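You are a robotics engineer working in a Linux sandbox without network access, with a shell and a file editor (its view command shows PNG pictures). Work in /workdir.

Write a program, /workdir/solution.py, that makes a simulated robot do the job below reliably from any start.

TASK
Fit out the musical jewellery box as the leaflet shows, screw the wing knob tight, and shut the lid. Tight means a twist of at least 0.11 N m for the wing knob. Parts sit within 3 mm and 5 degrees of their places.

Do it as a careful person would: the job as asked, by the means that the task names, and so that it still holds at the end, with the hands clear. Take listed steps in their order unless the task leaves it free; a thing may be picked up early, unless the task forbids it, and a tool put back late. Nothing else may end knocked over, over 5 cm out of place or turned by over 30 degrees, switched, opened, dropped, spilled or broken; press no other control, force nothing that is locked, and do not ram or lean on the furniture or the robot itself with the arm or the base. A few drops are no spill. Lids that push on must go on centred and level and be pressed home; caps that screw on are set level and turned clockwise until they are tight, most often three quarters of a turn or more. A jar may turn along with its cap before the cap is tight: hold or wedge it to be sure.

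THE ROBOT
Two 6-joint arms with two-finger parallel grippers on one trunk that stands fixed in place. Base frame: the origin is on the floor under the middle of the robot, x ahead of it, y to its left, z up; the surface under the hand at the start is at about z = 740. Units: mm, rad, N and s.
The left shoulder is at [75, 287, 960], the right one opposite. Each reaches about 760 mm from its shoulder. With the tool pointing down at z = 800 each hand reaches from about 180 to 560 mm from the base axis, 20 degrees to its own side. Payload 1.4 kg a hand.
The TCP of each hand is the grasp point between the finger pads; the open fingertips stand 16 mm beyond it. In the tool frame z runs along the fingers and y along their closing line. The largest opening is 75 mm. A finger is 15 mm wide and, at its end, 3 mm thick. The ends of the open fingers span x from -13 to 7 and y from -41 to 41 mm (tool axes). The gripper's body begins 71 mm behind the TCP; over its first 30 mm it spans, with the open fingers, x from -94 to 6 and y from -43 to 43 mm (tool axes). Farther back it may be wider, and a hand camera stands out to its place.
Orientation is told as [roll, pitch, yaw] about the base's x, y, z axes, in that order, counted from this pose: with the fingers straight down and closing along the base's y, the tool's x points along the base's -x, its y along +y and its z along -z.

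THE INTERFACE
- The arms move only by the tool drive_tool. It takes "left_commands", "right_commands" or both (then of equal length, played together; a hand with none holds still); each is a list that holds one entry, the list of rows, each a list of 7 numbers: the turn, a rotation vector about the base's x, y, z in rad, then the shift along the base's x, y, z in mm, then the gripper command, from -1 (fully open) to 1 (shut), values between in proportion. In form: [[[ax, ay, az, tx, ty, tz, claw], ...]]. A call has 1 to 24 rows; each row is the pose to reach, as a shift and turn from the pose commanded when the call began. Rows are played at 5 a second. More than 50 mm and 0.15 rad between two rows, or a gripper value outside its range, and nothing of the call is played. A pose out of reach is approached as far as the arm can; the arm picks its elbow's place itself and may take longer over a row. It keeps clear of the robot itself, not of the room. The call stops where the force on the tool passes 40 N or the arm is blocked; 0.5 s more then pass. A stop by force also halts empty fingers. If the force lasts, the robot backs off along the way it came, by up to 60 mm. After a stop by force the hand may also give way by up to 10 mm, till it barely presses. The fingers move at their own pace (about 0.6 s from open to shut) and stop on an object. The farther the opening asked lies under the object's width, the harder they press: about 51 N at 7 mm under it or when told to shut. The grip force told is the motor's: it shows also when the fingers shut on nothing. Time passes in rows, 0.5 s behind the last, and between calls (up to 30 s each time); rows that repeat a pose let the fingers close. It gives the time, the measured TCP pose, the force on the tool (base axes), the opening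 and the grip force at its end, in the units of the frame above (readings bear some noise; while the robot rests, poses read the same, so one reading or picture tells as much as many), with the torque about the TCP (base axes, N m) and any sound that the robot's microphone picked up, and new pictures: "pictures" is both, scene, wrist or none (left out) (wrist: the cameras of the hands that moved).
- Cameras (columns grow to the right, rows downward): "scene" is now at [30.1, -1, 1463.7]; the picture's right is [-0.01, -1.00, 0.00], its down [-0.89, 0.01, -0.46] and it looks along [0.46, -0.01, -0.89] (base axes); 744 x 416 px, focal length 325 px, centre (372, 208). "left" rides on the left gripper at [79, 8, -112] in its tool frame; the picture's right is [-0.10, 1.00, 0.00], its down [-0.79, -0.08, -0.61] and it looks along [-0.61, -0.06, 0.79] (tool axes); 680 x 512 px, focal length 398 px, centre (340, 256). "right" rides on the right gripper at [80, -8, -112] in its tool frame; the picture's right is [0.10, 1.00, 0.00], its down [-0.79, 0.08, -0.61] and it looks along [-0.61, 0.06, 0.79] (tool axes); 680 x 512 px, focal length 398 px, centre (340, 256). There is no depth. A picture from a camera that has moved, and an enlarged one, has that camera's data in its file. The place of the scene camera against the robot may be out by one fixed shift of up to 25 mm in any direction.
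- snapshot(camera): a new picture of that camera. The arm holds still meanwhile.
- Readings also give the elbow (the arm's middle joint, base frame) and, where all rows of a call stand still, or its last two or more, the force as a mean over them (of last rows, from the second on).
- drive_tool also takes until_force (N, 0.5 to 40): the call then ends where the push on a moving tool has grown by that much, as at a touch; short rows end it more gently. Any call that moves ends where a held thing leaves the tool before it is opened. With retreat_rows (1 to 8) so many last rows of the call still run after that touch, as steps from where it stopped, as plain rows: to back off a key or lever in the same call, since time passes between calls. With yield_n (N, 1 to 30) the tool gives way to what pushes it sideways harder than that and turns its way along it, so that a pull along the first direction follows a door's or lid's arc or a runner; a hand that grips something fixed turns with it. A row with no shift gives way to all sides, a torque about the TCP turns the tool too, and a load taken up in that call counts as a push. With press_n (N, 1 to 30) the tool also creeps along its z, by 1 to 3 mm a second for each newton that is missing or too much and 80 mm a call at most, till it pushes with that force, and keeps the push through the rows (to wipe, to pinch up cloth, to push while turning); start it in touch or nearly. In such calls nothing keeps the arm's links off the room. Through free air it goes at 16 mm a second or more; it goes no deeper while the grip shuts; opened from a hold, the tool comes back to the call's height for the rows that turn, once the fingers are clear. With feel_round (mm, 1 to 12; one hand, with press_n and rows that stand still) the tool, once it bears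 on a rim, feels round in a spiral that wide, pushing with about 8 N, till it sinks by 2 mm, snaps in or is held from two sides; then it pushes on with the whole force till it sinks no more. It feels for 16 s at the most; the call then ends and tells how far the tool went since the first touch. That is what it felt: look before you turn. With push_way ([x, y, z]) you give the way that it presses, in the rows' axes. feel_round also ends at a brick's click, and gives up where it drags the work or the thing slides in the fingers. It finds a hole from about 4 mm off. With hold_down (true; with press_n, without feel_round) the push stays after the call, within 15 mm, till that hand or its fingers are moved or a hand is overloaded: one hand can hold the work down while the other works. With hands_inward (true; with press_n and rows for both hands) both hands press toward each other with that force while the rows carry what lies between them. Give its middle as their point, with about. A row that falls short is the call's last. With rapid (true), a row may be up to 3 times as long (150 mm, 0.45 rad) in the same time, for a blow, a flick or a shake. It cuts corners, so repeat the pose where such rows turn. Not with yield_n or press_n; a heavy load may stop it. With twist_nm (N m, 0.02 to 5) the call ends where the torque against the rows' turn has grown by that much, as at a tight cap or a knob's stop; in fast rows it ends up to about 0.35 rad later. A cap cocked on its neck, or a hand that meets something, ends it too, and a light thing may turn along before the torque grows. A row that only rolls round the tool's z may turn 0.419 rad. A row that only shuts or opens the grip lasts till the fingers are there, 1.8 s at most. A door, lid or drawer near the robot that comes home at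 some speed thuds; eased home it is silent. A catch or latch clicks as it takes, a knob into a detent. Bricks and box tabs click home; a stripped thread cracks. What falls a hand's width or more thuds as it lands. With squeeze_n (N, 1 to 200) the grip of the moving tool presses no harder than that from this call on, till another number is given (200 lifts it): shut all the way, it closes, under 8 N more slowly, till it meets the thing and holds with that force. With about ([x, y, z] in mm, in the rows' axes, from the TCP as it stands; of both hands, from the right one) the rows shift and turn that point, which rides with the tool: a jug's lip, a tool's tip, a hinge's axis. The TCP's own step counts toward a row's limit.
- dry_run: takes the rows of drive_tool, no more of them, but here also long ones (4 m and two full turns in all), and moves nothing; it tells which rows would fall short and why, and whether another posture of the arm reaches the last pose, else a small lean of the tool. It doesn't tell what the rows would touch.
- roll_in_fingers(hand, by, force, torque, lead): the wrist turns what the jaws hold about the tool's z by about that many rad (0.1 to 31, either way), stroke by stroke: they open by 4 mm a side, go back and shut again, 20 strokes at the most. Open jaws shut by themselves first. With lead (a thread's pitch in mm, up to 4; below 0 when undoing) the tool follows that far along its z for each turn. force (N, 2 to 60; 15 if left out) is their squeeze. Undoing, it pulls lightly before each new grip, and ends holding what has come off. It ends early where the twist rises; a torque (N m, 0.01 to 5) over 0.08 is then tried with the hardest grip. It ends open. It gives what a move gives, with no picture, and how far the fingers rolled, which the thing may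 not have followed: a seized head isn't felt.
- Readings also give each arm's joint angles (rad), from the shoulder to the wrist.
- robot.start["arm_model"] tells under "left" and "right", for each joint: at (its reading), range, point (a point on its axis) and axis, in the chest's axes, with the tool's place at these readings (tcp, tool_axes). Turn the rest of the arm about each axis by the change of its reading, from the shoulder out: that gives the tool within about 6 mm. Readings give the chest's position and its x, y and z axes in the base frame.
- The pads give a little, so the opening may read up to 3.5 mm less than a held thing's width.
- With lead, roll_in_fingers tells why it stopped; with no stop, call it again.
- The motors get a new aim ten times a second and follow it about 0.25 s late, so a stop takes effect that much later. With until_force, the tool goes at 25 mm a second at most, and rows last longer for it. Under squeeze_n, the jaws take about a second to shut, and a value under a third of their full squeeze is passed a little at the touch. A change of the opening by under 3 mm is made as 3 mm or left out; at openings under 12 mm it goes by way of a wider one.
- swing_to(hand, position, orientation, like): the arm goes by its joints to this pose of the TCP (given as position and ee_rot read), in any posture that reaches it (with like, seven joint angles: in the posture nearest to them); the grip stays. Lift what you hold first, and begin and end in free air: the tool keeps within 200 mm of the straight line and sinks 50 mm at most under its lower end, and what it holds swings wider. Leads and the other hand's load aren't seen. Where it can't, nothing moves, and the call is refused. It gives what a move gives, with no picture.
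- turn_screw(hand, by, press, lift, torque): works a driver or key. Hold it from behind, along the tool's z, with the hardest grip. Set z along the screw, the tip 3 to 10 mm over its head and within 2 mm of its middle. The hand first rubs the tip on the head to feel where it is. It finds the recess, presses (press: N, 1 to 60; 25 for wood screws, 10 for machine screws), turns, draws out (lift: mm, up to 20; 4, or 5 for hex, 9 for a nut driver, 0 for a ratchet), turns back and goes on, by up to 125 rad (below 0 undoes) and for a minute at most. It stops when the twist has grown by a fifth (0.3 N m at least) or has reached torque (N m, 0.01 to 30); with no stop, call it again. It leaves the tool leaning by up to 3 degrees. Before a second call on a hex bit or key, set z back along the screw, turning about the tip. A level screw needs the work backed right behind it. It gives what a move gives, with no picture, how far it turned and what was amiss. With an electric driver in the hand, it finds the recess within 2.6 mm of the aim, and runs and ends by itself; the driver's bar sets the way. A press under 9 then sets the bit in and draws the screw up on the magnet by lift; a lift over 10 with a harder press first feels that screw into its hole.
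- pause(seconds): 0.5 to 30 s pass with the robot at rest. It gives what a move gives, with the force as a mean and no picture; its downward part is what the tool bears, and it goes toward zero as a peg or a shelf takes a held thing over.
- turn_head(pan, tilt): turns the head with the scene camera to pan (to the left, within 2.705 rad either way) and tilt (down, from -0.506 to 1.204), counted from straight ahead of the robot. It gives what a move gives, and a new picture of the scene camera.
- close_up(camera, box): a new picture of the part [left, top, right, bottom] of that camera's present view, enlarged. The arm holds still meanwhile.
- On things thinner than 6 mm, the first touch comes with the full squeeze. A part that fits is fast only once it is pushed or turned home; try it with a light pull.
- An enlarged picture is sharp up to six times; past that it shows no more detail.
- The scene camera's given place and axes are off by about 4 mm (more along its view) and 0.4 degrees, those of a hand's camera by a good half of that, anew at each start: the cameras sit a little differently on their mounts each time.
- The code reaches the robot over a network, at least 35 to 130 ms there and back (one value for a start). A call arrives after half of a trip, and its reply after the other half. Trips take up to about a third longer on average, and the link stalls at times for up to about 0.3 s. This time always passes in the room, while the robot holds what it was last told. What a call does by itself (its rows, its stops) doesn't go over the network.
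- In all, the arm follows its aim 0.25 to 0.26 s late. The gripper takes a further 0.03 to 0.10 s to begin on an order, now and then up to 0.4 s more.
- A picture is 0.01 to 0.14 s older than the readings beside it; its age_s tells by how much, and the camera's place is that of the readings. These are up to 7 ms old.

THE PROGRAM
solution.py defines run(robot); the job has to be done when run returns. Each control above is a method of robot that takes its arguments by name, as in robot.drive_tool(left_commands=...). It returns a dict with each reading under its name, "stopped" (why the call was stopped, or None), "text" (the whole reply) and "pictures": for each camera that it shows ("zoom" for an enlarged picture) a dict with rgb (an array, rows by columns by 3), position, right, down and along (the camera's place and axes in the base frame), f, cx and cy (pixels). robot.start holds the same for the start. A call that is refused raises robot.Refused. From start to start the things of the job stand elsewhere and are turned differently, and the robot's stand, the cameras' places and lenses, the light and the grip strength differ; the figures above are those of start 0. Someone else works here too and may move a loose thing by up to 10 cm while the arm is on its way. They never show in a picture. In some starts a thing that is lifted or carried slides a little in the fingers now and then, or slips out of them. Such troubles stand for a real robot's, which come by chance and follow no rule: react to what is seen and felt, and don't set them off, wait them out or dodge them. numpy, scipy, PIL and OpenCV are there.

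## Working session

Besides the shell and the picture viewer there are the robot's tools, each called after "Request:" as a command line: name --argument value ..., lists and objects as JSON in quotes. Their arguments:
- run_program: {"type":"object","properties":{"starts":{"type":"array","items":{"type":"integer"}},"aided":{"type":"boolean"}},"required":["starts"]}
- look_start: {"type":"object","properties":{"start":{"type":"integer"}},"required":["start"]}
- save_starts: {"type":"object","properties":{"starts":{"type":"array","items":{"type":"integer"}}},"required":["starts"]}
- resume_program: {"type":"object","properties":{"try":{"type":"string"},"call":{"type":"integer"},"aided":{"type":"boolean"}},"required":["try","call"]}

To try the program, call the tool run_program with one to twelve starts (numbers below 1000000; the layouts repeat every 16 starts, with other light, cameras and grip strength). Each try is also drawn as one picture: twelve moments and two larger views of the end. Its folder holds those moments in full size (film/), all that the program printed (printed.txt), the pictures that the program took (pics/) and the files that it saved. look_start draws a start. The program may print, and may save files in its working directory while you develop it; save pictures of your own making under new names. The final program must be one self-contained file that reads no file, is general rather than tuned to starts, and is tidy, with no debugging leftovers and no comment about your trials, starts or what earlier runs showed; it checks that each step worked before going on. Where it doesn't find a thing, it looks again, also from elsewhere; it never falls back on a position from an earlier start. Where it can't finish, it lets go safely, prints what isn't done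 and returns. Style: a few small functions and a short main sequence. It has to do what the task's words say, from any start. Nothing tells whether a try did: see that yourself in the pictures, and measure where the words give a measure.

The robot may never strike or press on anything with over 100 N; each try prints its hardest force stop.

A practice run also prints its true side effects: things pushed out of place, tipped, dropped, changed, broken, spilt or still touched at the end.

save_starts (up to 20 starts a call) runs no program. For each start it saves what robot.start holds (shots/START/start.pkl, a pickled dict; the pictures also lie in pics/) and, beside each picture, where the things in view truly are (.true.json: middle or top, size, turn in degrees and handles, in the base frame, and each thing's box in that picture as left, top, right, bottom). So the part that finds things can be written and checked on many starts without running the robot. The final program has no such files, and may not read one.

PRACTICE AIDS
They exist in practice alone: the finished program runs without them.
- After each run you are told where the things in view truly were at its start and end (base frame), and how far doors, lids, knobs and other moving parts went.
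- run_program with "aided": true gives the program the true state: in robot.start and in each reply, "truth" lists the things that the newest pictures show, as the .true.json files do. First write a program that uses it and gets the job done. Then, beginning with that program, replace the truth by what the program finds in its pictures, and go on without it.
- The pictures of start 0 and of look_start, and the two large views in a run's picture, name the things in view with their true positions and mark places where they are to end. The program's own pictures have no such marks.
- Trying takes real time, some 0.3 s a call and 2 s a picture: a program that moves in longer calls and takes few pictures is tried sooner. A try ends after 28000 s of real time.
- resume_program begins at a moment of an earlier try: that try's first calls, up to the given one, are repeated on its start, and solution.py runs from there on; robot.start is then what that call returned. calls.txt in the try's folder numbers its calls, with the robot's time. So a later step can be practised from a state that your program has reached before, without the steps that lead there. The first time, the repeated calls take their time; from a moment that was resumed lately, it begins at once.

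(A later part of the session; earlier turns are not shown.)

```bash
cd /workdir; cat src/c_fit.py src/d_models.py
```

```text
# ---------------------------------------------------------------- fitting shapes to pictures

class View:
    """A picture and the pose of its camera."""

    def __init__(self, picture):
        self.rgb, self.f = picture['rgb'], picture['f']
        self.centre = np.array([picture['cx'], picture['cy']]) - 0.5
        self.size = np.array(self.rgb.shape[1::-1])
        self.pose = move(*picture['position'])
        self.pose[:3, :3] = Rotation.from_matrix(np.c_[picture['right'], picture['down'], picture['along']]).as_matrix()
        self.tone = cv2.GaussianBlur(np.log(self.rgb.astype(np.float32) + 20), (0, 0), 0.7)
        self.blockers, self.mask = [], np.ones(self.rgb.shape[:2], bool)

    @property
    def eye(self):
        return self.pose[:3, 3]

    def project(self, points):
        p = apply(inv(self.pose), points)
        return self.centre + self.f * p[..., :2] / np.maximum(p[..., 2:], 1)

    def on_level(self, pixels, z):
        rays = np.c_[(np.reshape(pixels, (-1, 2)) - self.centre) / self.f, np.ones(np.size(pixels) // 2)]
        rays = rays @ self.pose[:3, :3].T
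        return self.eye + rays * (z - self.eye[2]) / rays[:, 2:]

    def shows(self, points, border=4):
        uv = self.project(points)
        seen = ((uv > border) & (uv < self.size - 1 - border)).all(1)
        seen[seen] = self.mask[tuple(uv[seen].astype(int).T[::-1])]
        for shape, T, margin in self.blockers:
            seen[seen] = ~shape.hides(apply(inv(T), self.eye), apply(inv(T), points[seen]), margin)
        return seen

    def silhouette(self, shape, T):
        covered = np.zeros(self.mask.shape, np.uint8)
        for solid in shape.solids:
            cv2.fillConvexPoly(covered, cv2.convexHull(self.project(apply(T, solid)).astype(np.int32)), 1)
        return covered > 0

    def sample(self, uv):
        uv = uv.astype(np.float32)
        return cv2.remap(self.tone, uv[..., 0], uv[..., 1], cv2.INTER_LINEAR, borderMode=cv2.BORDER_REPLICATE)


def contrast(step):
    """How much two neighbouring tones differ; a change of hue counts more than one of brightness."""
    grey = step.mean(-1, keepdims=True)
    return np.sqrt(grey[..., 0] ** 2 + 3 * ((step - grey) ** 2).sum(-1))


def outline(view, shape, T):
    """The edge points of a posed shape that the view shows: numbers, places, pixels and unit normals."""
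    index = shape.edges(apply(inv(T), view.eye))
    index = index[view.shows(apply(T, shape.points[index]))]
    points = apply(T, shape.points[index])
    uv = view.project(points)
    tangent = view.project(points + 0.1 * shape.along[index] @ T[:3, :3].T) - uv
    normal = tangent[:, ::-1] * (1, -1) / (np.linalg.norm(tangent, axis=1, keepdims=True) + 1e-9)
    return index, points, uv, normal


def rarity(normal):
    """Weights, of mean one, that give the few edges in an odd direction their say."""
    sector = np.round(np.arctan2(normal[:, 1], normal[:, 0]) * 8 / np.pi).astype(int) % 8
    counts = np.bincount(sector, minlength=8)
    weight = (counts + np.roll(counts, 1) + np.roll(counts, -1) + 0.03 * len(normal))[sector] ** -0.7
    return sector, weight / weight.mean()


def edge_profiles(view, uv, normal, reach):
    """Edge strength, from 0 to 1, at whole pixels along each normal."""
    offsets = np.arange(-reach - 2, reach + 3)
    line = uv[:, None] + offsets[:, None] * normal[:, None]
    side = (normal[:, ::-1] * (1, -1))[:, None]
    tones = [view.sample(line + k * side) for k in (-1.5, 0, 1.5)]
    mean = sum(tones) / 3
    across = contrast(mean[:, 2:] - mean[:, :-2]) / 2
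    along = contrast(tones[2] - tones[0])[:, 1:-1] / 3
    strength = np.maximum(across - 0.8 * along - 0.006, 0)
    return strength / (strength + 0.03), across


def match_edges(view, uv, normal, reach):
    """For each point, the offset along its normal to the likeliest edge, and how sure that edge is."""
    strength, across = edge_profiles(view, uv, normal, reach)
    peak = (across[:, 1:-1] >= across[:, 2:]) & (across[:, 1:-1] > across[:, :-2])
    offsets = np.arange(-reach, reach + 1)
    merit = peak * strength[:, 1:-1] * np.exp(-0.5 * (offsets / (0.7 * reach)) ** 2)
    best, rows = merit.argmax(1), np.arange(len(uv))
    a, b, c = (across[rows, best + k] for k in range(3))
    fine = np.clip(0.5 * (a - c) / (a - 2 * b + c - 1e-9), -0.5, 0.5)
    return offsets[best] + fine, (peak * strength[:, 1:-1])[rows, best]


def refine(views, shape, T, spread, reaches=(10, 6, 4, 3, 2), prior=None):
    """Draws a posed shape onto the edges in the views; spread is the prior's doubt in mm and rad.

    Gives the pose, the share of its outline that is borne out, and the pose's information matrix."""
    prior = T if prior is None else prior
    belief = np.diag(1 / np.asarray(spread, float) ** 2)
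    support, information = 0.0, belief
    for reach in reaches:
        rows, offsets, sure = [], [], []
        for view in views:
            _, points, uv, normal = outline(view, shape, T)
            if len(uv):
                offset, weight = match_edges(view, uv, normal, reach)
                local = apply(inv(view.pose), points)
                slope = np.c_[normal, -(normal * local[:, :2]).sum(1) / local[:, 2]] * view.f / local[:, 2:]
                slope = slope @ view.pose[:3, :3].T
                rows.append(np.c_[slope, np.cross(points - T[:3, 3], slope)])
                offsets.append(offset)
                sure.append(weight * rarity(normal)[1])
        if sum(map(len, rows)) < 10:
            return T, 0.0, belief
        rows, offsets, sure = np.vstack(rows), np.concatenate(offsets), np.concatenate(sure)
        d, back = np.zeros(6), between(T, prior)
        for scale in reach * np.array([0.7, 0.45, 0.3, 0.22]):
            weight = sure / (1 + ((offsets - rows @ d) / scale) ** 2) ** 2 / max(1.0, 2 * scale) ** 2
            information = belief + rows.T @ (rows * weight[:, None])
            d = np.linalg.solve(information, rows.T @ (weight * offsets) + belief @ back)
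        support = float(np.mean(sure * np.exp(-0.5 * (offsets - rows @ d) ** 2)))
        T = nudge(T, d)
    return T, support, information


def slide_onto(view, shape, T, reach, turns=(0.0,), grain=1.2, keep=3):
    """The best few poses among those that are T slid across the view and turned about the vertical."""
    scale = view.f / apply(inv(view.pose), T[:3, 3])[2]
    cell = max(1.0, grain * scale)
    n = int(np.ceil(reach * scale / cell))
    poses = [nudge(T, np.array([0, 0, 0, 0, 0, angle])) for angle in turns]
    drawn = [(M, *outline(view, shape, M)[2:]) for M in poses]
    drawn = [item for item in drawn if len(item[1]) > 10]
    if not drawn:
        return []
    spanned = np.vstack([uv for _, uv, _ in drawn])
    corner = spanned.min(0) - (n + 2) * cell
    grid = corner + cell * np.moveaxis(np.indices((np.ptp(spanned, axis=0) / cell).astype(int) + 2 * n + 6), 0, -1)
    grid = grid.transpose(1, 0, 2).astype(np.float32)
    tone = cv2.remap(cv2.GaussianBlur(view.tone, (0, 0), 0.45 * cell), grid, None, cv2.INTER_LINEAR)
    seen = ndimage.minimum_filter(cv2.remap(view.mask.astype(np.uint8), grid, None, cv2.INTER_NEAREST), 5) > 0
    gy, gx = np.gradient(tone, axis=(0, 1))
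    slopes = np.array([contrast(gx * np.cos(a) + gy * np.sin(a)) for a in np.arange(8) * np.pi / 8])
    maps = np.maximum(slopes - np.roll(slopes, 4, 0) - 0.006, 0)
    maps = np.where(seen, maps / (maps + 0.04), 0.2).astype(np.float32)
    windows = np.lib.stride_tricks.sliding_window_view(maps, (2 * n + 1, 2 * n + 1), (1, 2))
    found = []
    for M, uv, normal in drawn:
        thin = 1 + len(uv) // 300
        col, row = (np.round((uv[::thin] - corner) / cell).astype(int) - n).T
        sector, weight = rarity(normal[::thin])
        score = np.average(windows[sector, row, col], axis=0, weights=weight)
        for r, c in np.argwhere((score == ndimage.maximum_filter(score, 5)) & (score > 0.75 * score.max())):
            found.append((score[r, c], move(*view.pose[:3, :2] @ (c - n, r - n) * cell / scale) @ M))
    return [M for _, M in sorted(found, key=lambda item: -item[0])[:keep]]


def locate(view, shape, T, spread, reach, variants=((0,) * 6,)):
    """The best fit of a shape within reach mm of T, or of T nudged by one of the variants, and its support."""
    def best(guesses):
        rough = sorted((refine([view], shape, M, spread, (9, 6, 4), T) for M in guesses), key=lambda fit: -fit[1])
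        return max((refine([view], shape, M, spread, (4, 3, 2, 2), T) for M, _, _ in rough[:3]), key=lambda fit: fit[1])

    grain = max(0.8, shape.radius / 60)
    starts = [nudge(T, np.array(d)) for d in variants]
    fit = best([T] + [M for start in starts for M in slide_onto(view, shape, start, reach, grain=grain, keep=2)])
    for _ in range(3):
        rival = best(neighbours(view, shape, fit[0], fit[2])) if fit[1] else fit
        if rival[1] < fit[1] + 0.01:
            break
        fit = rival
    return fit[:2]


def neighbours(view, shape, T, information):
    """Poses that put the outline some pixels away, since a fit may have caught on an edge next to the right one."""
    _, points, uv, normal = outline(view, shape, T)
    units = np.array([1, 1, 1, *[1 / shape.radius] * 3])
    for way in np.linalg.eigh(information * units * units[:, None])[1].T * units:
        moved = view.project(apply(nudge(T, way) @ inv(T), points)) - uv
        size = min(1 / (np.sqrt(np.mean((moved * normal).sum(1) ** 2)) + 1e-6), 0.012 * shape.radius + 0.2)
        yield from (nudge(T, pixels * size * way) for pixels in (-12, -5, 5, 12))


# ---------------------------------------------------------------- the gripper and the kit

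TIP = 15.7
FINGER = ((TIP, -5.9, 6.2, 2.68), (-14.1, -27.6, 8.5, 6.1), (-51.3, -51.3, 8.5, 21.5), (-69, -64, 8.5, 21.6))
RAIL = block(-94, 4, -58, 58, -80, -66)


def fingers(gap, sections=FINGER):
    """Both fingers in the tool frame, from their sections: z, least x, greatest x and thickness."""
    rings = [[(x, gap / 2 + y, z) for x, y in ((a, 0), (b, 0), (b, thick), (a, 0.8 * thick))]
             for z, a, b, thick in sections]
    return [np.array(p + q) * (1, side, 1) for side in (1, -1) for p, q in zip(rings, rings[1:])]


@cache
def gripper(gap):
    """The fingers, and with some room to spare the rail, the wrist and the camera."""
    return Shape(fingers(gap) + [block(-96, 11, -gap / 2 - 26, gap / 2 + 26, -80, -66), block(-98, 10, -58, 58, -108, -76),
                                 lathe([(42, -108), (62, -140), (62, -240)], -44, 0, 10),
                                 block(0, 108, -25, 25, -142, -106)], step=8)


HINGE = move(0, 67.45, 34)
BOX = Shape([block(-105, 105, -60, 60, 0, 6)]
            + [block(-112, 112, 60 * s, 67 * s, 0, 34) for s in BOTH]
            + [block(105 * s, 112 * s, -60, 60, 0, 34) for s in BOTH]
            + [block(a, b, 57 * s, 60 * s, 6, 31) for s in BOTH for a, b in ((-102, -38.2), (-31.8, 31.8), (38.2, 102))]
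            + [block(102 * s, 105 * s, 3.2 * t, 60 * t, 6, 31) for s in BOTH for t in BOTH]
            + [lathe([(2.3, 6), (2.3, 13.3), (1.5, 17.3)], 21 * s, 37.5, 12) for s in BOTH]
            + [lathe([(1.8, 71.3 * s - 10), (1.8, 71.3 * s + 10)], 35, 67, 12)[:, ::-1] for s in BOTH], step=3)
LID = Shape([block(-112, 112, a, b, 0, 33) for a, b in ((-134.45, -127.55), (-7.3, -0.45))]
            + [block(105 * s, 112 * s, -127.55, -7.3, 0, 33) for s in BOTH]
            + [block(-105, 105, a, b, 29.6, 29.7) for a, b in ((-127.55, -117.6), (-17.5, -7.3))]
            + [block(95.2 * s, 105 * s, -117.6, -17.5, 29.6, 29.7) for s in BOTH], step=4)
OPEN_BOX = joined((BOX, move()), (LID, HINGE @ turn('x', -np.pi)))
LONG_DIVIDER = Shape([plank([(-102.8, 0), (102.8, 0), (104.6, 1.8), (104.6, 12.5), (-104.6, 12.5), (-104.6, 1.8)]),
                      plank([(31.9, 12.5), (31.9, 23.5), (30.7, 26), (-30.7, 26), (-31.9, 23.5), (-31.9, 12.5)])]
                     + [plank([(38.1, 12.5), (104.6, 12.5), (104.6, 26), (39.3, 26), (38.1, 23.5)]) * (s, 1, 1)
                        for s in BOTH], step=1.5)
SHORT_DIVIDER = Shape([plank([(-59.5, 13.3), (59.5, 13.3), (59.5, 26), (-59.5, 26)])]
                      + [plank([(3, 0), (57.7, 0), (59.5, 1.8), (59.5, 13.3), (3, 13.3)]) * (s, 1, 1) for s in BOTH],
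                      step=1.5)
RACK = Shape([block(-45, 45, -62.5, 62.5, 0, 8)]
             + [block(-45, 45, y + 3.1 * s, y + 9.1 * s, 8, 15) for y in (-45, 0, 45) for s in BOTH], step=3)
MOVEMENT = Shape([slab(56, 44, 2, [(0, 0), (0, 4)], 2), lathe([(13, 4), (13, 22), (12, 23)], 0, 8),
                  lathe([(2.55, 23), (2.55, 34), (1.7, 35)], 0, 8, 12),
                  lathe([(5.55, -16.7), (5.55, 16.7)], 11.7, -14.4, 16)[:, ::-1]]
                 + [disc(3, 21 * s, 8, 4) for s in BOTH]
                 + [block(18.9 * s, 23.1 * s, -20, -9, 4, 22.9) for s in BOTH], step=1.5)
COVER = Shape([slab(62, 52.4, 2.2, [(0, 0), (0, 4.8)], 2), disc(3.4, 0, 8, 4.8)], step=1.5)
KNOB = Shape([lathe([(6, 0), (6, 12), (5, 13)]), disc(2.85, 0, 0, -0.05, 12), block(-8.5, 8.5, -2, 2, 13.1, 22)]
             + [lathe([(7.5, -2.03), (7.5, 2.03)], 8.5 * s, 18.5)[:, [0, 2, 1]] for s in BOTH], step=1)
ROLL = Shape([slab(20.7, 53, 2, [(0, 0), (0, 17.6)], 2), slab(20.7, 53.3, 9.5, [(0, 17.6)] + rounding(6, 31.5, 1), 3)],
             step=1.5, crease=170)
PILLOW = Shape([slab(62, 49, 8.8, rounding(6.1, 0, -1) + rounding(5.8, 34, 1), 3)], step=2)
PAD = Shape([slab(62, 51.8, 1, [(0, 0), (0, 29.2)], 2)]
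            + [disc(1.95, 14.2 * i, 13.2 * j, 29.6, 8) for i in (-1.5, -0.5, 0.5, 1.5) for j in (-1, 0, 1)], step=2)
REST = Shape([slab(130, 60, 1.5, [(0, 0), (0, 5)], 1)], step=3)
LEAFLET = Shape([np.array([(x, y + k, z) for x in (-210, 210) for y, z in ((0, 0), (130, 265)) for k in (0, 4)], float)],
                step=5)
STAND = Shape([block(-200, 146, -385, 385, 885, 915)] + [lathe([(50, 915), (50, 1020)], 60, 300 * s, 12) for s in BOTH],
              step=15)
```

```bash
cd /workdir; cat src/e_arm.py src/e_kit.py src/f_hand.py
```

```text
# ---------------------------------------------------------------- the arms

SIDE = {'left': -1, 'right': 1}
LOW = np.array([-2.58, -1.53, 0.42, -1.535, 0.035, -2.059])
HIGH = np.array([3.01, 2.05, 3.05, 1.535, 3.106, 2.059])
SLACK = np.array([0.0065, 0.018, 0.019, 0.015, 0.013, 0.014])  # rad by which friction holds a joint back
STIFFNESS = np.array([80e3, 80e3, 80e3, 10e3, 10e3, 10e3])  # N mm to the rad
WRIST_TO_TCP = move(44, 0, 166.25)


def links(side, q):
    """The frames of the elbow, the forearm's end, the wrist and the tool."""
    s = SIDE[side]
    elbow = move(60, -300 * s, 960) @ turn('z', s * q[0]) @ move(20) @ turn('y', q[1]) @ move(z=264) @ turn('y', q[2])
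    forearm = elbow @ move(-60, 0, 245)
    wrist = forearm @ turn('y', q[3]) @ move(z=74) @ turn('x', s * (q[4] - np.pi / 2)) @ turn('z', s * q[5])
    return elbow, forearm, wrist, wrist @ WRIST_TO_TCP


def forward(side, q):
    return links(side, q)[-1]


def wrist_angles(side, swing, T):
    """The pitch of the whole arm and the last two joint angles that give the tool the orientation of T."""
    s, B = SIDE[side], turn('z', -swing) @ T
    return (np.arctan2(B[0, 2], B[2, 2]) % (2 * np.pi), np.pi / 2 - s * np.arcsin(np.clip(B[1, 2], -1, 1)),
            s * np.arctan2(B[1, 0], B[1, 1]))


def joints(side, T):
    """The joint angles for a tool pose; out of reach, the elbow comes out below its range."""
    s, forearm = SIDE[side], np.hypot(60, 245)
    wrist = (T @ inv(WRIST_TO_TCP))[:3, 3] - (60, -300 * s, 960)
    swing = np.arctan2(wrist[1], wrist[0])
    pitch, lean, roll = wrist_angles(side, swing, T)
    out, up = np.hypot(*wrist[:2]) - 20 - 74 * np.sin(pitch), wrist[2] - 74 * np.cos(pitch)
    c = (out ** 2 + up ** 2 - 264 ** 2 - forearm ** 2) / (2 * 264 * forearm)
    bend = np.arccos(np.clip(c, -1, 1))
    shoulder = np.arctan2(out, up) - np.arctan2(forearm * np.sin(bend), 264 + forearm * np.cos(bend))
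    elbow = bend + np.arctan2(60, 245)
    return np.array([s * swing, shoulder, elbow - max(c - 1, 0), pitch - shoulder - elbow, lean, roll])


def leeway(q):
    """How far the joints are from their limits; an arm that is nearly stretched counts as at its limit."""
    return float(min((q - LOW).min(), (HIGH - q).min(), (q[2] - 0.55) / 2))


def strain(side, q, force):
    """By how much the joints have to be aimed past q for the tool to push with this force."""
    levers = np.array([forward(side, q + d)[:3, 3] - forward(side, q - d)[:3, 3] for d in 1e-4 * np.eye(6)]) / 2e-4
    return levers @ force / STIFFNESS


# ---------------------------------------------------------------- the job

def pinch(x, y, z, across, width, approach=move()):
    """Fingertips that come down to a point of a thing and close across its x or y on that width."""
    return move(x, y, z) @ approach @ turn('z', np.pi / 2 * (across == 'x')) @ DOWN, width


@dataclass(frozen=True, eq=False)
class Kind:
    """How a sort of thing looks and how it is handled."""
    name: str
    shape: Shape
    colour: str
    patch: float  # the width of its patch of that colour
    share: float  # of its silhouette that has the colour, at least
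    pinches: tuple = ()
    squeeze: float = 50
    entry: float = 0  # the height over its seat at which it first meets the box
    drop: float = 0  # the greatest height over its seat at which it may be let go
    twofold: bool = False  # whether it looks the same after half a turn
    rests: tuple = (move(),)  # the ways in which it lies at the start
    stands: bool = True  # whether it can be set down upright on the table


@dataclass(eq=False)
class Thing:
    kind: Kind
    pose: np.ndarray = None  # None while it isn't known
    holder: 'Thing' = None  # the rack or the box that it is in
    slot: np.ndarray = None  # its pose on the holder
    fallen: bool = False


SOFT = 5  # the squeeze for things that give
JEWEL_BOX = Kind('box', OPEN_BOX, 'walnut', 200, 0.3)
LEAFLET_KIND = Kind('leaflet', LEAFLET, '', 0, 0)
LID_KIND = Kind('lid', LID, '', 0, 0,
                (*(pinch(108.5 * s, -y, 16, 'x', 7, turn('x', np.pi)) for s in BOTH for y in (60, 95)),
                 *(pinch(x, -131, 16, 'y', 7, turn('x', np.pi)) for x in (-65, 65))), 20)
DIVIDER_RACK = Kind('rack', RACK, 'wood', 110, 0.35)
PARTS_REST = Kind('rest', REST, 'wood', 60, 0.2, twofold=True)
LONG = Kind('long divider', LONG_DIVIDER, 'wood', 40, 0.4, (pinch(0, 0, 12, 'y', 5.1),), entry=26, twofold=True, stands=False)
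SHORT = Kind('short divider', SHORT_DIVIDER, 'wood', 40, 0.4, tuple(pinch(27 * s, 0, 12, 'y', 5.1) for s in BOTH),
             entry=26, twofold=True, stands=False)
WORKS = Kind('movement', MOVEMENT, 'brass', 35, 0.12, (pinch(0, 8, 14, 'x', 26),), entry=26)
PLATE = Kind('cover', COVER, 'brass', 50, 0.4, (pinch(0, 0, 1, 'x', 62),), 25, 12, 4, rests=(move(z=14),))
WING_KNOB = Kind('wing knob', KNOB, 'steel', 25, 0.1,
                 (pinch(0, 0, 14, 'y', 4), pinch(0, -5, 5, 'x', 12, turn('x', -108 * DEG))), 30, 7,
                 twofold=True, rests=(move(z=9.9) @ turn('x', 108 * DEG),))
RING_ROLL = Kind('ring roll', ROLL, 'burgundy', 30, 0.4, (pinch(0, 0, 19, 'y', 53), pinch(0, 0, 12, 'x', 20.7)),
                 SOFT, 26, 15, True)
CUSHION = Kind('pillow', PILLOW, 'cream', 50, 0.25, (pinch(0, 0, 19, 'y', 49), pinch(0, 0, 19, 'x', 62)), SOFT, 26, 14, True)
EARRING_PAD = Kind('earring pad', PAD, 'black', 55, 0.5, (pinch(0, 0, 19, 'y', 51.8), pinch(0, 0, 19, 'x', 62)),
                   SOFT, 26, 14, True)

FLOOR = 6.2
STEPS = [(LONG, move(z=FLOOR)), *((SHORT, flat(35 * s, 0, np.pi / 2, FLOOR)) for s in BOTH), (WORKS, move(0, 29.5, FLOOR)),
         (PLATE, move(0, 29.5, 29.2)), (WING_KNOB, move(0, 37.5, 34)),
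         *((RING_ROLL, move(x, -29.7, FLOOR)) for x in (-91, -48.6, -69.8)), (EARRING_PAD, move(69.8, -29.7, FLOOR)),
         *((CUSHION, move(69.8 * s, 29.7, FLOOR)) for s in (-1, 1))]


def laden(thing, things):
    """The shape of a thing; the rack's includes the dividers in it."""
    riders = [(t.kind.shape, t.slot) for t in things if t.holder is thing and thing.kind is DIVIDER_RACK]
    return joined((thing.kind.shape, move()), *riders) if riders else thing.kind.shape


def kit():
    """The things on the table, the box first."""
    rack = Thing(DIVIDER_RACK)
    return [Thing(JEWEL_BOX), Thing(LEAFLET_KIND), rack,
            *(Thing(kind, holder=rack, slot=move(0, y, 8.05)) for kind, y in ((LONG, 45), (SHORT, 0), (SHORT, -45))),
            *map(Thing, (PARTS_REST, PLATE, WORKS, CUSHION, CUSHION, EARRING_PAD, *[RING_ROLL] * 3, WING_KNOB))]


class Trouble(Exception):
    """A step went wrong, and things may no longer be where they were."""


class Link:
    """The robot, with its latest readings."""

    def __init__(self, robot):
        self.robot, self.state = robot, robot.start

    def call(self, name, **arguments):
        try:
            reply = getattr(self.robot, name)(**arguments)
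        except self.robot.Refused as refusal:
            raise Trouble(f'{name} was refused: {refusal}')
        if 'left_position' in reply:
            self.state = reply
        return reply

    def drive(self, moves, **options):
        """One call that takes each of these hands through its list of commanded poses."""
        rows = {f'{hand.side}_commands': [[[*np.roll(between(hand.aim, T), 3).tolist(), hand.claw] for T in poses]]
                for hand, poses in moves.items()}
        reply = self.call('drive_tool', **rows, **options)
        fault = reply['stopped'] or next((reply[key] for key in reply if 'out of reach' in key), None)
        for hand, poses in moves.items():
            hand.aim, hand.in_step = (hand.read, False) if fault else (poses[-1], hand.in_step)
        if fault:
            raise Trouble(f'a move was cut short: {fault}')

    def play(self, moves):
        """Takes each of these hands through its list of joint aims, all in step."""
        rows = [[hand.aim for hand in moves]]
        for aims in zip(*moves.values()):
            steps = [(last, between(last, forward(hand.side, np.clip(q, LOW + 0.005, HIGH - 0.005))))
                     for hand, last, q in zip(moves, rows[-1], aims)]
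            n = int(max(max(norm(d[:3]) / 48, norm(d[3:]) / 0.145) for _, d in steps)) + 1
            rows += [[nudge(last, d * (k + 1) / n) for last, d in steps] for k in range(n)]
        for part in np.array_split(rows[1:], (len(rows) + 22) // 24):
            self.drive(dict(zip(moves, part.swapaxes(0, 1))))


class Hand:
    """One arm with its camera.

    The joints stick and give, so they are aimed past their goals. The tool lies off its readings; what
    the camera shows of that is kept as an offset of the wrist's joints and a shift."""

    def __init__(self, link, side):
        self.link, self.side = link, side
        self.aim, self.in_step, self.claw, self.learnt = self.read, True, -1.0, False
        self.offset, self.shift = np.zeros(6), np.zeros(3)
        self.mount = inv(self.read) @ View(link.state['pictures'][side]).pose
        self.load = self.held = self.form = None  # the thing in the fingers, its pose in the tool frame and its shape

    def reading(self, name):
        return self.link.state[f'{self.side}_{name}']

    @property
    def read(self):
        T = move(*self.reading('position'))
        T[:3, :3] = Rotation.from_euler('xyz', self.reading('ee_rot')).as_matrix()
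        return T @ DOWN

    @property
    def q(self):
        return joints(self.side, self.read)

    @property
    def gap(self):
        return self.reading('finger_gap')

    @property
    def pose(self):
        return self.place(self.q)

    def place(self, q):
        return move(*self.shift) @ forward(self.side, q + self.offset)

    def solve(self, T):
        return joints(self.side, move(*-self.shift) @ T) - self.offset

    def correct(self, T):
        """Takes note that the tool truly is at T."""
        q = self.q
        self.offset[3:] = np.array(wrist_angles(self.side, SIDE[self.side] * q[0], T)) - q[3:] - (q[1] + q[2], 0, 0)
        self.shift += T[:3, 3] - self.pose[:3, 3]

    def resync(self):
        """After a move that was cut short, agrees with the robot again on the commanded pose; needs free air."""
        if not self.in_step:
            self.aim = self.read
            self.link.call('swing_to', hand=self.side, position=self.reading('position'), orientation=self.reading('ee_rot'))
            self.in_step = True

    def lead(self, path, force=(0, 0, 0)):
        """The aims for a path of joint angles: ahead by what friction holds back, and strained to push with force."""
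        path = np.array(path)
        ahead = path[np.minimum(np.arange(len(path)) + 2, len(path) - 1)] - np.vstack([self.q, path[:-1]])
        aims = path + 0.85 * SLACK * np.clip(ahead / 0.002, -1, 1) + [strain(self.side, q, force) for q in path]
        return [*aims, aims[-1]]

    def follow(self, path, press=0.0):
        self.link.play({self: self.lead(path, (0, 0, -press))})

    def glide(self, T, step=10.0, press=0.0):
        """Goes to T along a straight line, at most step mm a row."""
        start = self.pose
        d = between(start, T)
        n = int(max(norm(d[:3]) / step, norm(d[3:]) / (0.005 * step))) + 1
        self.follow([self.solve(nudge(start, d * (k + 1) / n)) for k in range(n)], press)

    def settle(self, T, within=0.8, tries=5):
        """Creeps up on T until the tool is about that many mm from it."""
        goal = self.solve(T)
        for _ in range(tries):
            if norm(between(self.pose, T) * (1, 1, 0.6, 50, 50, 70)) < within:
                break
            q = self.q
            error, tension = goal - q, joints(self.side, self.aim) - q
            way = np.sign(error) * (np.abs(error) > within * np.array([1, 1, 1, 1.5, 2, 4]) * 1e-3)
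            push = np.where(way * tension > 0.4 * SLACK, way * tension + 0.05 * SLACK, 0.5 * SLACK)
            self.link.play({self: [q + way * push + np.where(way, 0.7 * error, 0.5 * tension)]})

    def grip(self, gap, squeeze=200):
        """Sets the fingers and waits till they have come to rest."""
        self.claw = float(np.clip(1 - gap / 37.5, -1, 1))
        for _ in range(7):
            before = self.gap
            self.link.drive({self: [self.aim]}, squeeze_n=squeeze)
            if abs(self.gap - gap) < 1.5 or abs(self.gap - before) < 0.4 and self.reading('finger_force') > 0.3 * min(squeeze, 20):
                break

    def slacken(self):
        """Takes the strain off the joints."""
        self.link.play({self: [self.q]})

    def look(self):
        """A view from the camera, posed in the tool frame, with the fingers masked."""
        view = View(self.link.call('snapshot', camera=self.side)['pictures'][self.side])
        view.pose = self.mount
        view.mask = ~ndimage.maximum_filter(view.silhouette(Shape(fingers(self.gap + 3.5) + [RAIL], 50), np.eye(4)), 9)
        return view

    def seize(self, thing, hold):
        self.slacken()
        self.grip(0, thing.kind.squeeze)
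        note('seize', self.gap, hold.width)
        shape, soft = thing.kind.shape, thing.kind.squeeze == SOFT
        if not hold.width * (0.6 if soft else 0.92) - 2.5 < self.gap < hold.width + 4:
            raise Trouble(f'the fingers missed the {thing.kind.name}')
        squash = np.eye(3) - soft * (1 - self.gap / hold.width) * np.diag(hold.grasp[:3, 1].round() ** 2)
        self.load, self.held = thing, inv(hold.grasp)
        self.form = Shape([solid @ squash for solid in shape.solids], shape.step, shape.crease)

    def check_load(self, view):
        """Sees how the load sits in the fingers."""
        T, support = locate(view, self.form, self.held, (2.5, 0.5, 1.5, 0.012, 0.04, 0.02), 6)
        note('held', support, between(self.held, T))
        if support < 0.25:
            raise Trouble(f'the {self.load.kind.name} has slipped')
        self.held = T

    def calibrate(self, views):
        """Finds how the camera sits on its mount from views of the open fingers."""
        shape, spread = Shape(fingers(75, FINGER[:3]), 1.5, 170), (3, 3, 3, 0.01, 0.01, 0.01)
        for view in views:
            view.pose, view.mask = self.mount, np.ones_like(view.mask)
            view.blockers = [(Shape([block(-70, 20, -70, 70, -60, -46)], 50), np.eye(4), 0)]
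        guesses = [np.eye(4)] + [T for view in views for T in slide_onto(view, shape, np.eye(4), 6, grain=0.6, keep=2)]
        fits = [refine(views, shape, T, spread, (8, 6, 4, 3, 2, 2), np.eye(4)) for T in guesses]
        self.mount = inv(max(fits, key=lambda fit: fit[1])[0]) @ self.mount
```

```bash
cd /workdir; cat src/g_find.py src/h_plan.py src/i_bench.py
```

```text
# ---------------------------------------------------------------- finding things on the table

AREA = (130, 870, -700, 500)  # the part of the table that is searched: least and greatest x and y
SCALE = 1.25  # pixels to the mm in a plan


def plan_of(views, rise=0.0):
    """Joins views from one spot into a picture that looks straight down; unseen pixels are masked."""
    x0, x1, y0, y1 = AREA
    eye, size = views[0].eye + (0, 0, rise), (int((y1 - y0) * SCALE), int((x1 - x0) * SCALE))
    picture = dict(rgb=np.zeros((*size[::-1], 3), np.uint8), f=SCALE * (eye[2] - TABLE), position=eye,
                   cx=SCALE * (y1 - eye[1]), cy=SCALE * (x1 - eye[0]),
                   right=(0, -1, 0), down=(-1, 0, 0), along=(0, 0, -1))
    ground = View(picture).on_level(np.mgrid[:size[0], :size[1]].T, TABLE)
    seen = np.zeros(len(ground), bool)
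    for view in views:
        uv = view.project(ground - (0, 0, rise)).astype(np.float32)
        new = ((uv > 0) & (uv < view.size - 1)).all(1) & ~seen
        warped = cv2.remap(view.rgb, uv.reshape(*size[::-1], 2), None, cv2.INTER_CUBIC)
        picture['rgb'].reshape(-1, 3)[new] = warped.reshape(-1, 3)[new]
        seen |= new
    plan = View(picture)
    plan.mask = seen.reshape(size[::-1])
    return plan


def hues(plan):
    """Masks of the pixels that have each colour of the kit, judged against the grey of the table around them."""
    light = plan.tone.mean(-1)
    slope = np.hypot(*np.gradient(cv2.GaussianBlur(light, (0, 0), 0.7)))
    detail = slope > max(0.02, 4.5 * np.median(slope[plan.mask]))
    plain = plan.mask & ~ndimage.maximum_filter(detail, 9) & (np.ptp(plan.tone, axis=2) < 0.3) & (light > 4.2)
    usual = np.median(plan.tone[plain], axis=0)
    plain &= abs(light - usual.mean()) < 0.35
    weight = cv2.blur(plain.astype(np.float32), (251, 251))[..., None] + 0.05
    d = plan.tone - usual - cv2.blur((plan.tone - usual) * plain[..., None], (251, 251)) / weight
    light, red, yellow = d.mean(-1), d[..., 0] - d[..., 1], d[..., 1] - d[..., 2]
    found = dict(burgundy=(red > 0.45) & (yellow < 0.1), walnut=(red > 0.25) & (light < -0.25) & (yellow < 0.7),
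                 cream=(light > 0.1) & (red < 0.13) & (yellow > 0.04) & (yellow < 0.3),
                 black=(light < -0.6) & (abs(red) < 0.2) & (abs(yellow) < 0.3),
                 brass=(yellow > 0.65) | ((light > 0.35) & (red > 0.06) & (yellow > 0.14)),
                 wood=(abs(light) < 0.6) & (red > 0.1) & (red < 0.35) & (yellow > 0.18) & (yellow < 0.6),
                 bare=plain, steel=detail & ndimage.minimum_filter((abs(red) < 0.12) & (abs(yellow) < 0.15), 9))
    return {name: mask & plan.mask for name, mask in found.items()}


def seeds(mask, width, share, count):
    """The middles of the patches, about that many mm wide, that hold at least that share of the mask."""
    size = int(width * SCALE / 3)
    dense = cv2.resize(mask.astype(np.float32), None, fx=1 / 3, fy=1 / 3, interpolation=cv2.INTER_AREA)
    dense = cv2.GaussianBlur(dense, (0, 0), size / 3)
    peaks = np.argwhere((dense == ndimage.maximum_filter(dense, size)) & (dense > 0.6 * share))
    return [3 * p[::-1] + 1 for p in sorted(peaks, key=lambda p: -dense[tuple(p)])[:count]]


def sightings(plan, colour, kind, shape, rests, doubt=2.0):
    """The poses in which the plan shows this shape, best first, each with its merit; doubt is that of the height."""
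    found = []
    for rest in rests:
        corners = apply(rest, shape.corners)
        middle = (corners.min(0) + corners.max(0)) / 2
        lying = move(*-middle[:2]) @ rest
        centred = Shape([apply(lying, s) for s in shape.solids], max(1.0, shape.radius / 25), shape.crease)
        grain = max(0.9, centred.radius / 28)
        turns = np.arange(0, 180 if kind.twofold and rest[2, 2] > 0.9 else 360, 2.2 * grain / centred.radius / DEG) * DEG
        reaches = (round(2.5 * grain + 2), round(1.5 * grain + 2), round(grain + 2), 3, 2)
        for pixel in seeds(colour, kind.patch, kind.share, 6):
            x, y, _ = plan.on_level(pixel, TABLE + middle[2])[0]
            fits = [refine([plan], centred, T, (8, 8, doubt, 0.01, 0.01, 0.1), reaches)[:2]
                    for T in slide_onto(plan, centred, flat(x, y, 0), 0.6 * max(centred.radius, kind.patch), turns,
                                        grain, 5)]
            for T, support in sorted(fits, key=lambda fit: -fit[1])[:1]:
                shown = len(outline(plan, centred, T)[0]) / len(centred.edges(apply(inv(T), plan.eye)))
                inside = plan.silhouette(centred, T) & plan.mask
                if shown > 0.35 and colour[inside].mean() > kind.share:
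                    found.append((support * shown ** 0.2, flat(*T[:2, 3], heading(T), T[2, 3]) @ lying))
    return sorted(found, key=lambda item: -item[0])


def leaflet_behind(plan, box):
    """The pose of the leaflet's foot, which stands across the table beyond the box."""
    foot = Shape([LEAFLET.corners * (1, 0.3, 0.3)], step=5)
    guesses = slide_onto(plan, foot, flat(box[0, 3] + 210, box[1, 3], 0), 150, np.arange(-105, -74, 2.5) * DEG, 4, 6)
    fits = [refine([plan], foot, T, (8, 8, 1, 0.003, 0.003, 0.1)) for T in guesses]
    return max(fits, key=lambda fit: fit[1])[0]


def scene_views(link):
    """Enlarged views from the head that tile the table."""
    whole = View(link.call('turn_head', pan=0, tilt=1.0)['pictures']['scene'])
    uv = whole.project(np.array([(x, y, TABLE) for x in (AREA[0] + 40, AREA[1]) for y in AREA[2:]]))
    low, high = np.maximum(uv.min(0), 0), np.minimum(uv.max(0), whole.size)
    counts = np.ceil((high - low) / (whole.size * whole.f / 1200 - 2)).astype(int)
    cell = ((high - low) / counts / whole.size).max() * whole.size + 2
    corners = product(*(np.linspace(a, b, n) for a, b, n in zip(low, high - cell, counts)))
    return [View(link.call('close_up', camera='scene', box=[*corner, *(corner + cell)])['pictures']['zoom'])
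            for corner in corners]


def scene_plan(views, rise):
    """The plan of the table from the head's views, raised by that much, without the robot's dark stand."""
    plan = plan_of(views, rise)
    dark = (plan.tone[:, int(150 * SCALE):int(850 * SCALE)].mean(-1) < 4.3).mean(1) > 0.8
    dark[:int((AREA[1] - 270) * SCALE)] = False
    if dark.any():
        plan.mask[dark.argmax() - 3:, :int((AREA[3] + 510) * SCALE)] = False
    return plan


def ways_to_lie(shape):
    """The poses of a shape on each face of its convex hull that it can come to rest on."""
    hull, rests = ConvexHull(shape.corners), []
    faces, numbers = np.unique(hull.equations.round(3), axis=0, return_inverse=True)
    a, b, c = shape.corners[hull.simplices].swapaxes(0, 1)
    areas = np.bincount(numbers, np.linalg.norm(np.cross(b - a, c - a), axis=1))
    for face in faces[areas > 0.3 * areas.max()]:
        rests.append(move(z=-face[3]))
        rests[-1][:3, :3] = Rotation.align_vectors([0, 0, -1], face[:3])[0].as_matrix()
    return rests


def find(plan, things):
    """Gives a pose to each thing without one that the plan shows; holders come before what lies on them."""
    colours, taken = hues(plan), np.zeros(plan.mask.shape, bool)
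    for thing in sorted(things, key=lambda thing: thing.pose is None):
        kind = thing.kind
        if thing.pose is None and thing.holder and thing.holder.pose is not None:
            thing.pose = thing.holder.pose @ thing.slot
        if thing.pose is None and kind is LEAFLET_KIND and things[0].pose is not None:
            thing.pose = leaflet_behind(plan, things[0].pose)
        if thing.pose is None and not thing.holder and kind.colour:
            shape = laden(thing, things)
            rests = [*kind.rests, *(ways_to_lie(shape) if thing.fallen else [])]
            for merit, T in sightings(plan, colours[kind.colour] & ~taken, kind, shape, rests)[:1]:
                thing.pose = T if merit > 0.47 else None
        if thing.pose is not None and kind is not PARTS_REST:
            taken |= ndimage.maximum_filter(plan.silhouette(kind.shape, thing.pose), 5 if kind.colour == 'wood' else 11)
    return colours['bare']


def free_spots(plan, bare, things):
    """Points of the table, among the things on it, with bare room around them."""
    room = ndimage.distance_transform_edt(ndimage.binary_closing(bare, iterations=3)) / SCALE
    points = np.array(list(product(range(260, 480, 20), range(-420, 420, 20))), float)
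    hull = ConvexHull([thing.pose[:2, 3] for thing in things]).equations
    col, row = plan.project(np.c_[points, np.full(len(points), TABLE)]).astype(int).T
    return list(points[(room[row, col] > 45) & ((points @ hull[:, :2].T + hull[:, 2]).max(1) < 0)])


# ---------------------------------------------------------------- planning

LIFT = 70.0  # how high things are raised to be carried


def tilt(T):
    """The angle between the tool and straight down."""
    return np.arccos(np.clip(-T[2, 2], -1, 1))


def clearance(T, gap, obstacles):
    """About how near the gripper at T comes to the obstacles, up to 12 mm; none if it meets the table."""
    hand = gripper(round(gap))
    least = 12 if apply(T, hand.corners)[:, 2].min() > TABLE + 0.5 else 0
    for shape, pose in obstacles:
        M = inv(pose) @ T
        if np.hypot(*apply(M, hand.corners)[:, :2].T).min() < shape.radius + 70:
            least = min(least, shape.distance(apply(M, hand.points)), hand.distance(apply(inv(M), shape.points)))
    return least


def effort(hand, T, heights=(0, LIFT)):
    """How awkward it is for the hand to work at these heights over T; infinite where it can't."""
    room = min(leeway(hand.solve(raised(T, height))) for height in heights)
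    return (0.1 / room) ** 2 + (tilt(T) / 0.6) ** 2 if room > 0.05 else np.inf


def apart(hand, T, other, M):
    """Whether the two arms keep clear of each other with their tools at these poses."""
    chains = [np.array([frame[:3, 3] for frame in links(h.side, h.solve(pose))]) for h, pose in ((hand, T), (other, M))]
    a, b = (np.linspace(chain[:-1], chain[1:], 6).reshape(-1, 3) for chain in chains)
    return np.linalg.norm(a[:, None] - b, axis=2).min() > 125 and clearance(T, 30, [(gripper(75), M)]) > 11


def route(hand, T, obstacles):
    """A path of joint angles to T that keeps up and, by bowing in, clear of the obstacles."""
    corners = gripper(round(hand.gap)).corners
    if hand.load:
        corners = np.vstack([corners, apply(hand.held, hand.load.kind.shape.corners)])
    start, goal = hand.q, hand.solve(T)
    floor = min(TABLE + LIFT + 10, *(apply(M, corners)[:, 2].min() for M in (hand.pose, T)))
    n = int(max(np.abs(goal - start) / (0.075, 0.07, 0.07, 0.1, 0.1, 0.11))) + 3
    shares = [0.6 * t + 0.4 * t * t * (3 - 2 * t) for t in np.arange(1, n + 1) / n]
    for inward, upward in ((0, 0), (0, 40), (50, 0), (-50, 40), (110, 20), (-100, 90), (170, 60)):
        path = []
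        for share in shares:
            q, bow = start + (goal - start) * share, np.sin(np.pi * share)
            M = hand.place(q)
            M = move(*apply(turn('z', SIDE[hand.side] * q[0]), (-inward * bow, 0, upward * bow))) @ M
            path.append(hand.solve(raised(M, max(0, floor - apply(M, corners)[:, 2].min()))))
        if all(clearance(hand.place(np.clip(q, LOW, HIGH)), hand.gap, obstacles) > min(10, 40 * (1 - share), 40 * share) - 1
               for q, share in zip(path, shares)):
            return path
    raise Trouble(f'there is no free way for the {hand.side} hand')


class Bench:
    """The robot at the table, with what it knows of the things there."""

    def __init__(self, robot):
        self.link, self.things = Link(robot), kit()
        self.hands = [Hand(self.link, side) for side in SIDE]
        self.box, self.rise, self.spots = self.things[0], None, []

    def other(self, hand):
        return self.hands[hand is self.hands[0]]

    def standing(self, *without):
        """The things that stand somewhere known, but for these."""
        return [thing for thing in self.things
                if thing.pose is not None and thing not in (*without, *(hand.load for hand in self.hands))]

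    def obstacles(self, hand, *without):
        return [(STAND, move(*hand.shift))] + [(thing.kind.shape, thing.pose) for thing in self.standing(*without)]

    def go(self, hand, T):
        other = self.other(hand)
        hand.resync()
        hand.follow(route(hand, T, self.obstacles(hand) + [(gripper(round(other.gap)), other.pose)]))

    def park(self, *hands):
        for hand in hands:
            s = SIDE[hand.side]
            T = flat(180, -520 * s, -0.9 * s, 980) @ turn('y', -0.45) @ DOWN
            if norm(between(hand.pose, T)[:3]) > 50:
                self.go(hand, T)

    def reach(self, hand, T):
        """Brings the hand over T, with the other one out of its way."""
        self.park(self.other(hand))
        self.go(hand, raised(T, LIFT))

    def survey(self):
        """Finds the things whose places aren't known."""
        self.park(*self.hands)
        views = scene_views(self.link)
        if self.rise is None:
            plan = scene_plan(views, 0)
            boxes = sightings(plan, hues(plan)['walnut'], JEWEL_BOX, OPEN_BOX, JEWEL_BOX.rests, 20)
            if not boxes:
                raise Trouble('the box is not to be seen')
            self.rise = TABLE - boxes[0][1][2, 3]
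        plan = scene_plan(views, self.rise)
        bare = find(plan, self.things)
        self.spots = free_spots(plan, bare, self.standing())

    def learn(self, hand):
        """Finds, over the box, how the camera sits and how far the hand lies off its readings."""
        self.park(self.other(hand))
        hand.grip(75)
        x, y = self.box.pose[:2, 3]
        self.go(hand, flat(x, y, np.arctan2(y + 300 * SIDE[hand.side], x - 60), 900) @ move(-70) @ turn('y', -0.2) @ DOWN)
        view = hand.look()
        hand.calibrate([View(self.link.robot.start['pictures'][hand.side]), view])
        view = hand.look()
        view.pose = hand.pose @ hand.mount
        T, support = locate(view, OPEN_BOX, self.box.pose, (20, 20, 20, 0.06, 0.06, 0.06), 40,
                            [(0, 0, z, 0, 0, yaw) for z in (-12, 12) for yaw in (-0.07, 0, 0.07)])
        note('learn', hand.side, support, between(self.box.pose, T))
        if support < 0.52:
            self.box.pose = None
            raise Trouble('the box is not where it was')
        hand.correct(self.box.pose @ inv(T) @ hand.pose)
        hand.learnt = True

    def sight(self, hand, thing, reach):
        """Looks at a thing that stands level; mends its place, the hand's height and tilt, and the pose of the load."""
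        view = hand.look()
        if hand.load:
            hand.check_load(view)
            view.blockers = [(hand.form, hand.pose @ hand.held, 2)]
        view.pose = hand.pose @ hand.mount
        view.blockers += [(t.kind.shape, t.pose, 1.5) for t in self.standing(thing)
                          if t.kind.colour and norm((t.pose - thing.pose)[:2, 3]) < 130
                          and (t.holder is not thing or thing is self.box)]
        spread = np.array([0, 0, 0.5, 0.003, 0.003, 0]) + reach * np.array([1, 1, 0.15, 0.0005, 0.0005, 0.005])
        T, support = locate(view, laden(thing, self.things), thing.pose, spread, reach)
        note('sight', thing.kind.name, support, between(thing.pose, T))
        if support < 0.35:
            thing.pose = None
            raise Trouble(f'the {thing.kind.name} is not where it was')
        thing.pose = nudge(thing.pose, between(thing.pose, T) * (1, 1, 0, 0, 0, 1))
        hand.correct(thing.pose @ inv(T) @ hand.pose)
        for part in self.things:
            if part.holder is thing:
                part.pose = thing.pose @ part.slot
        return view
```

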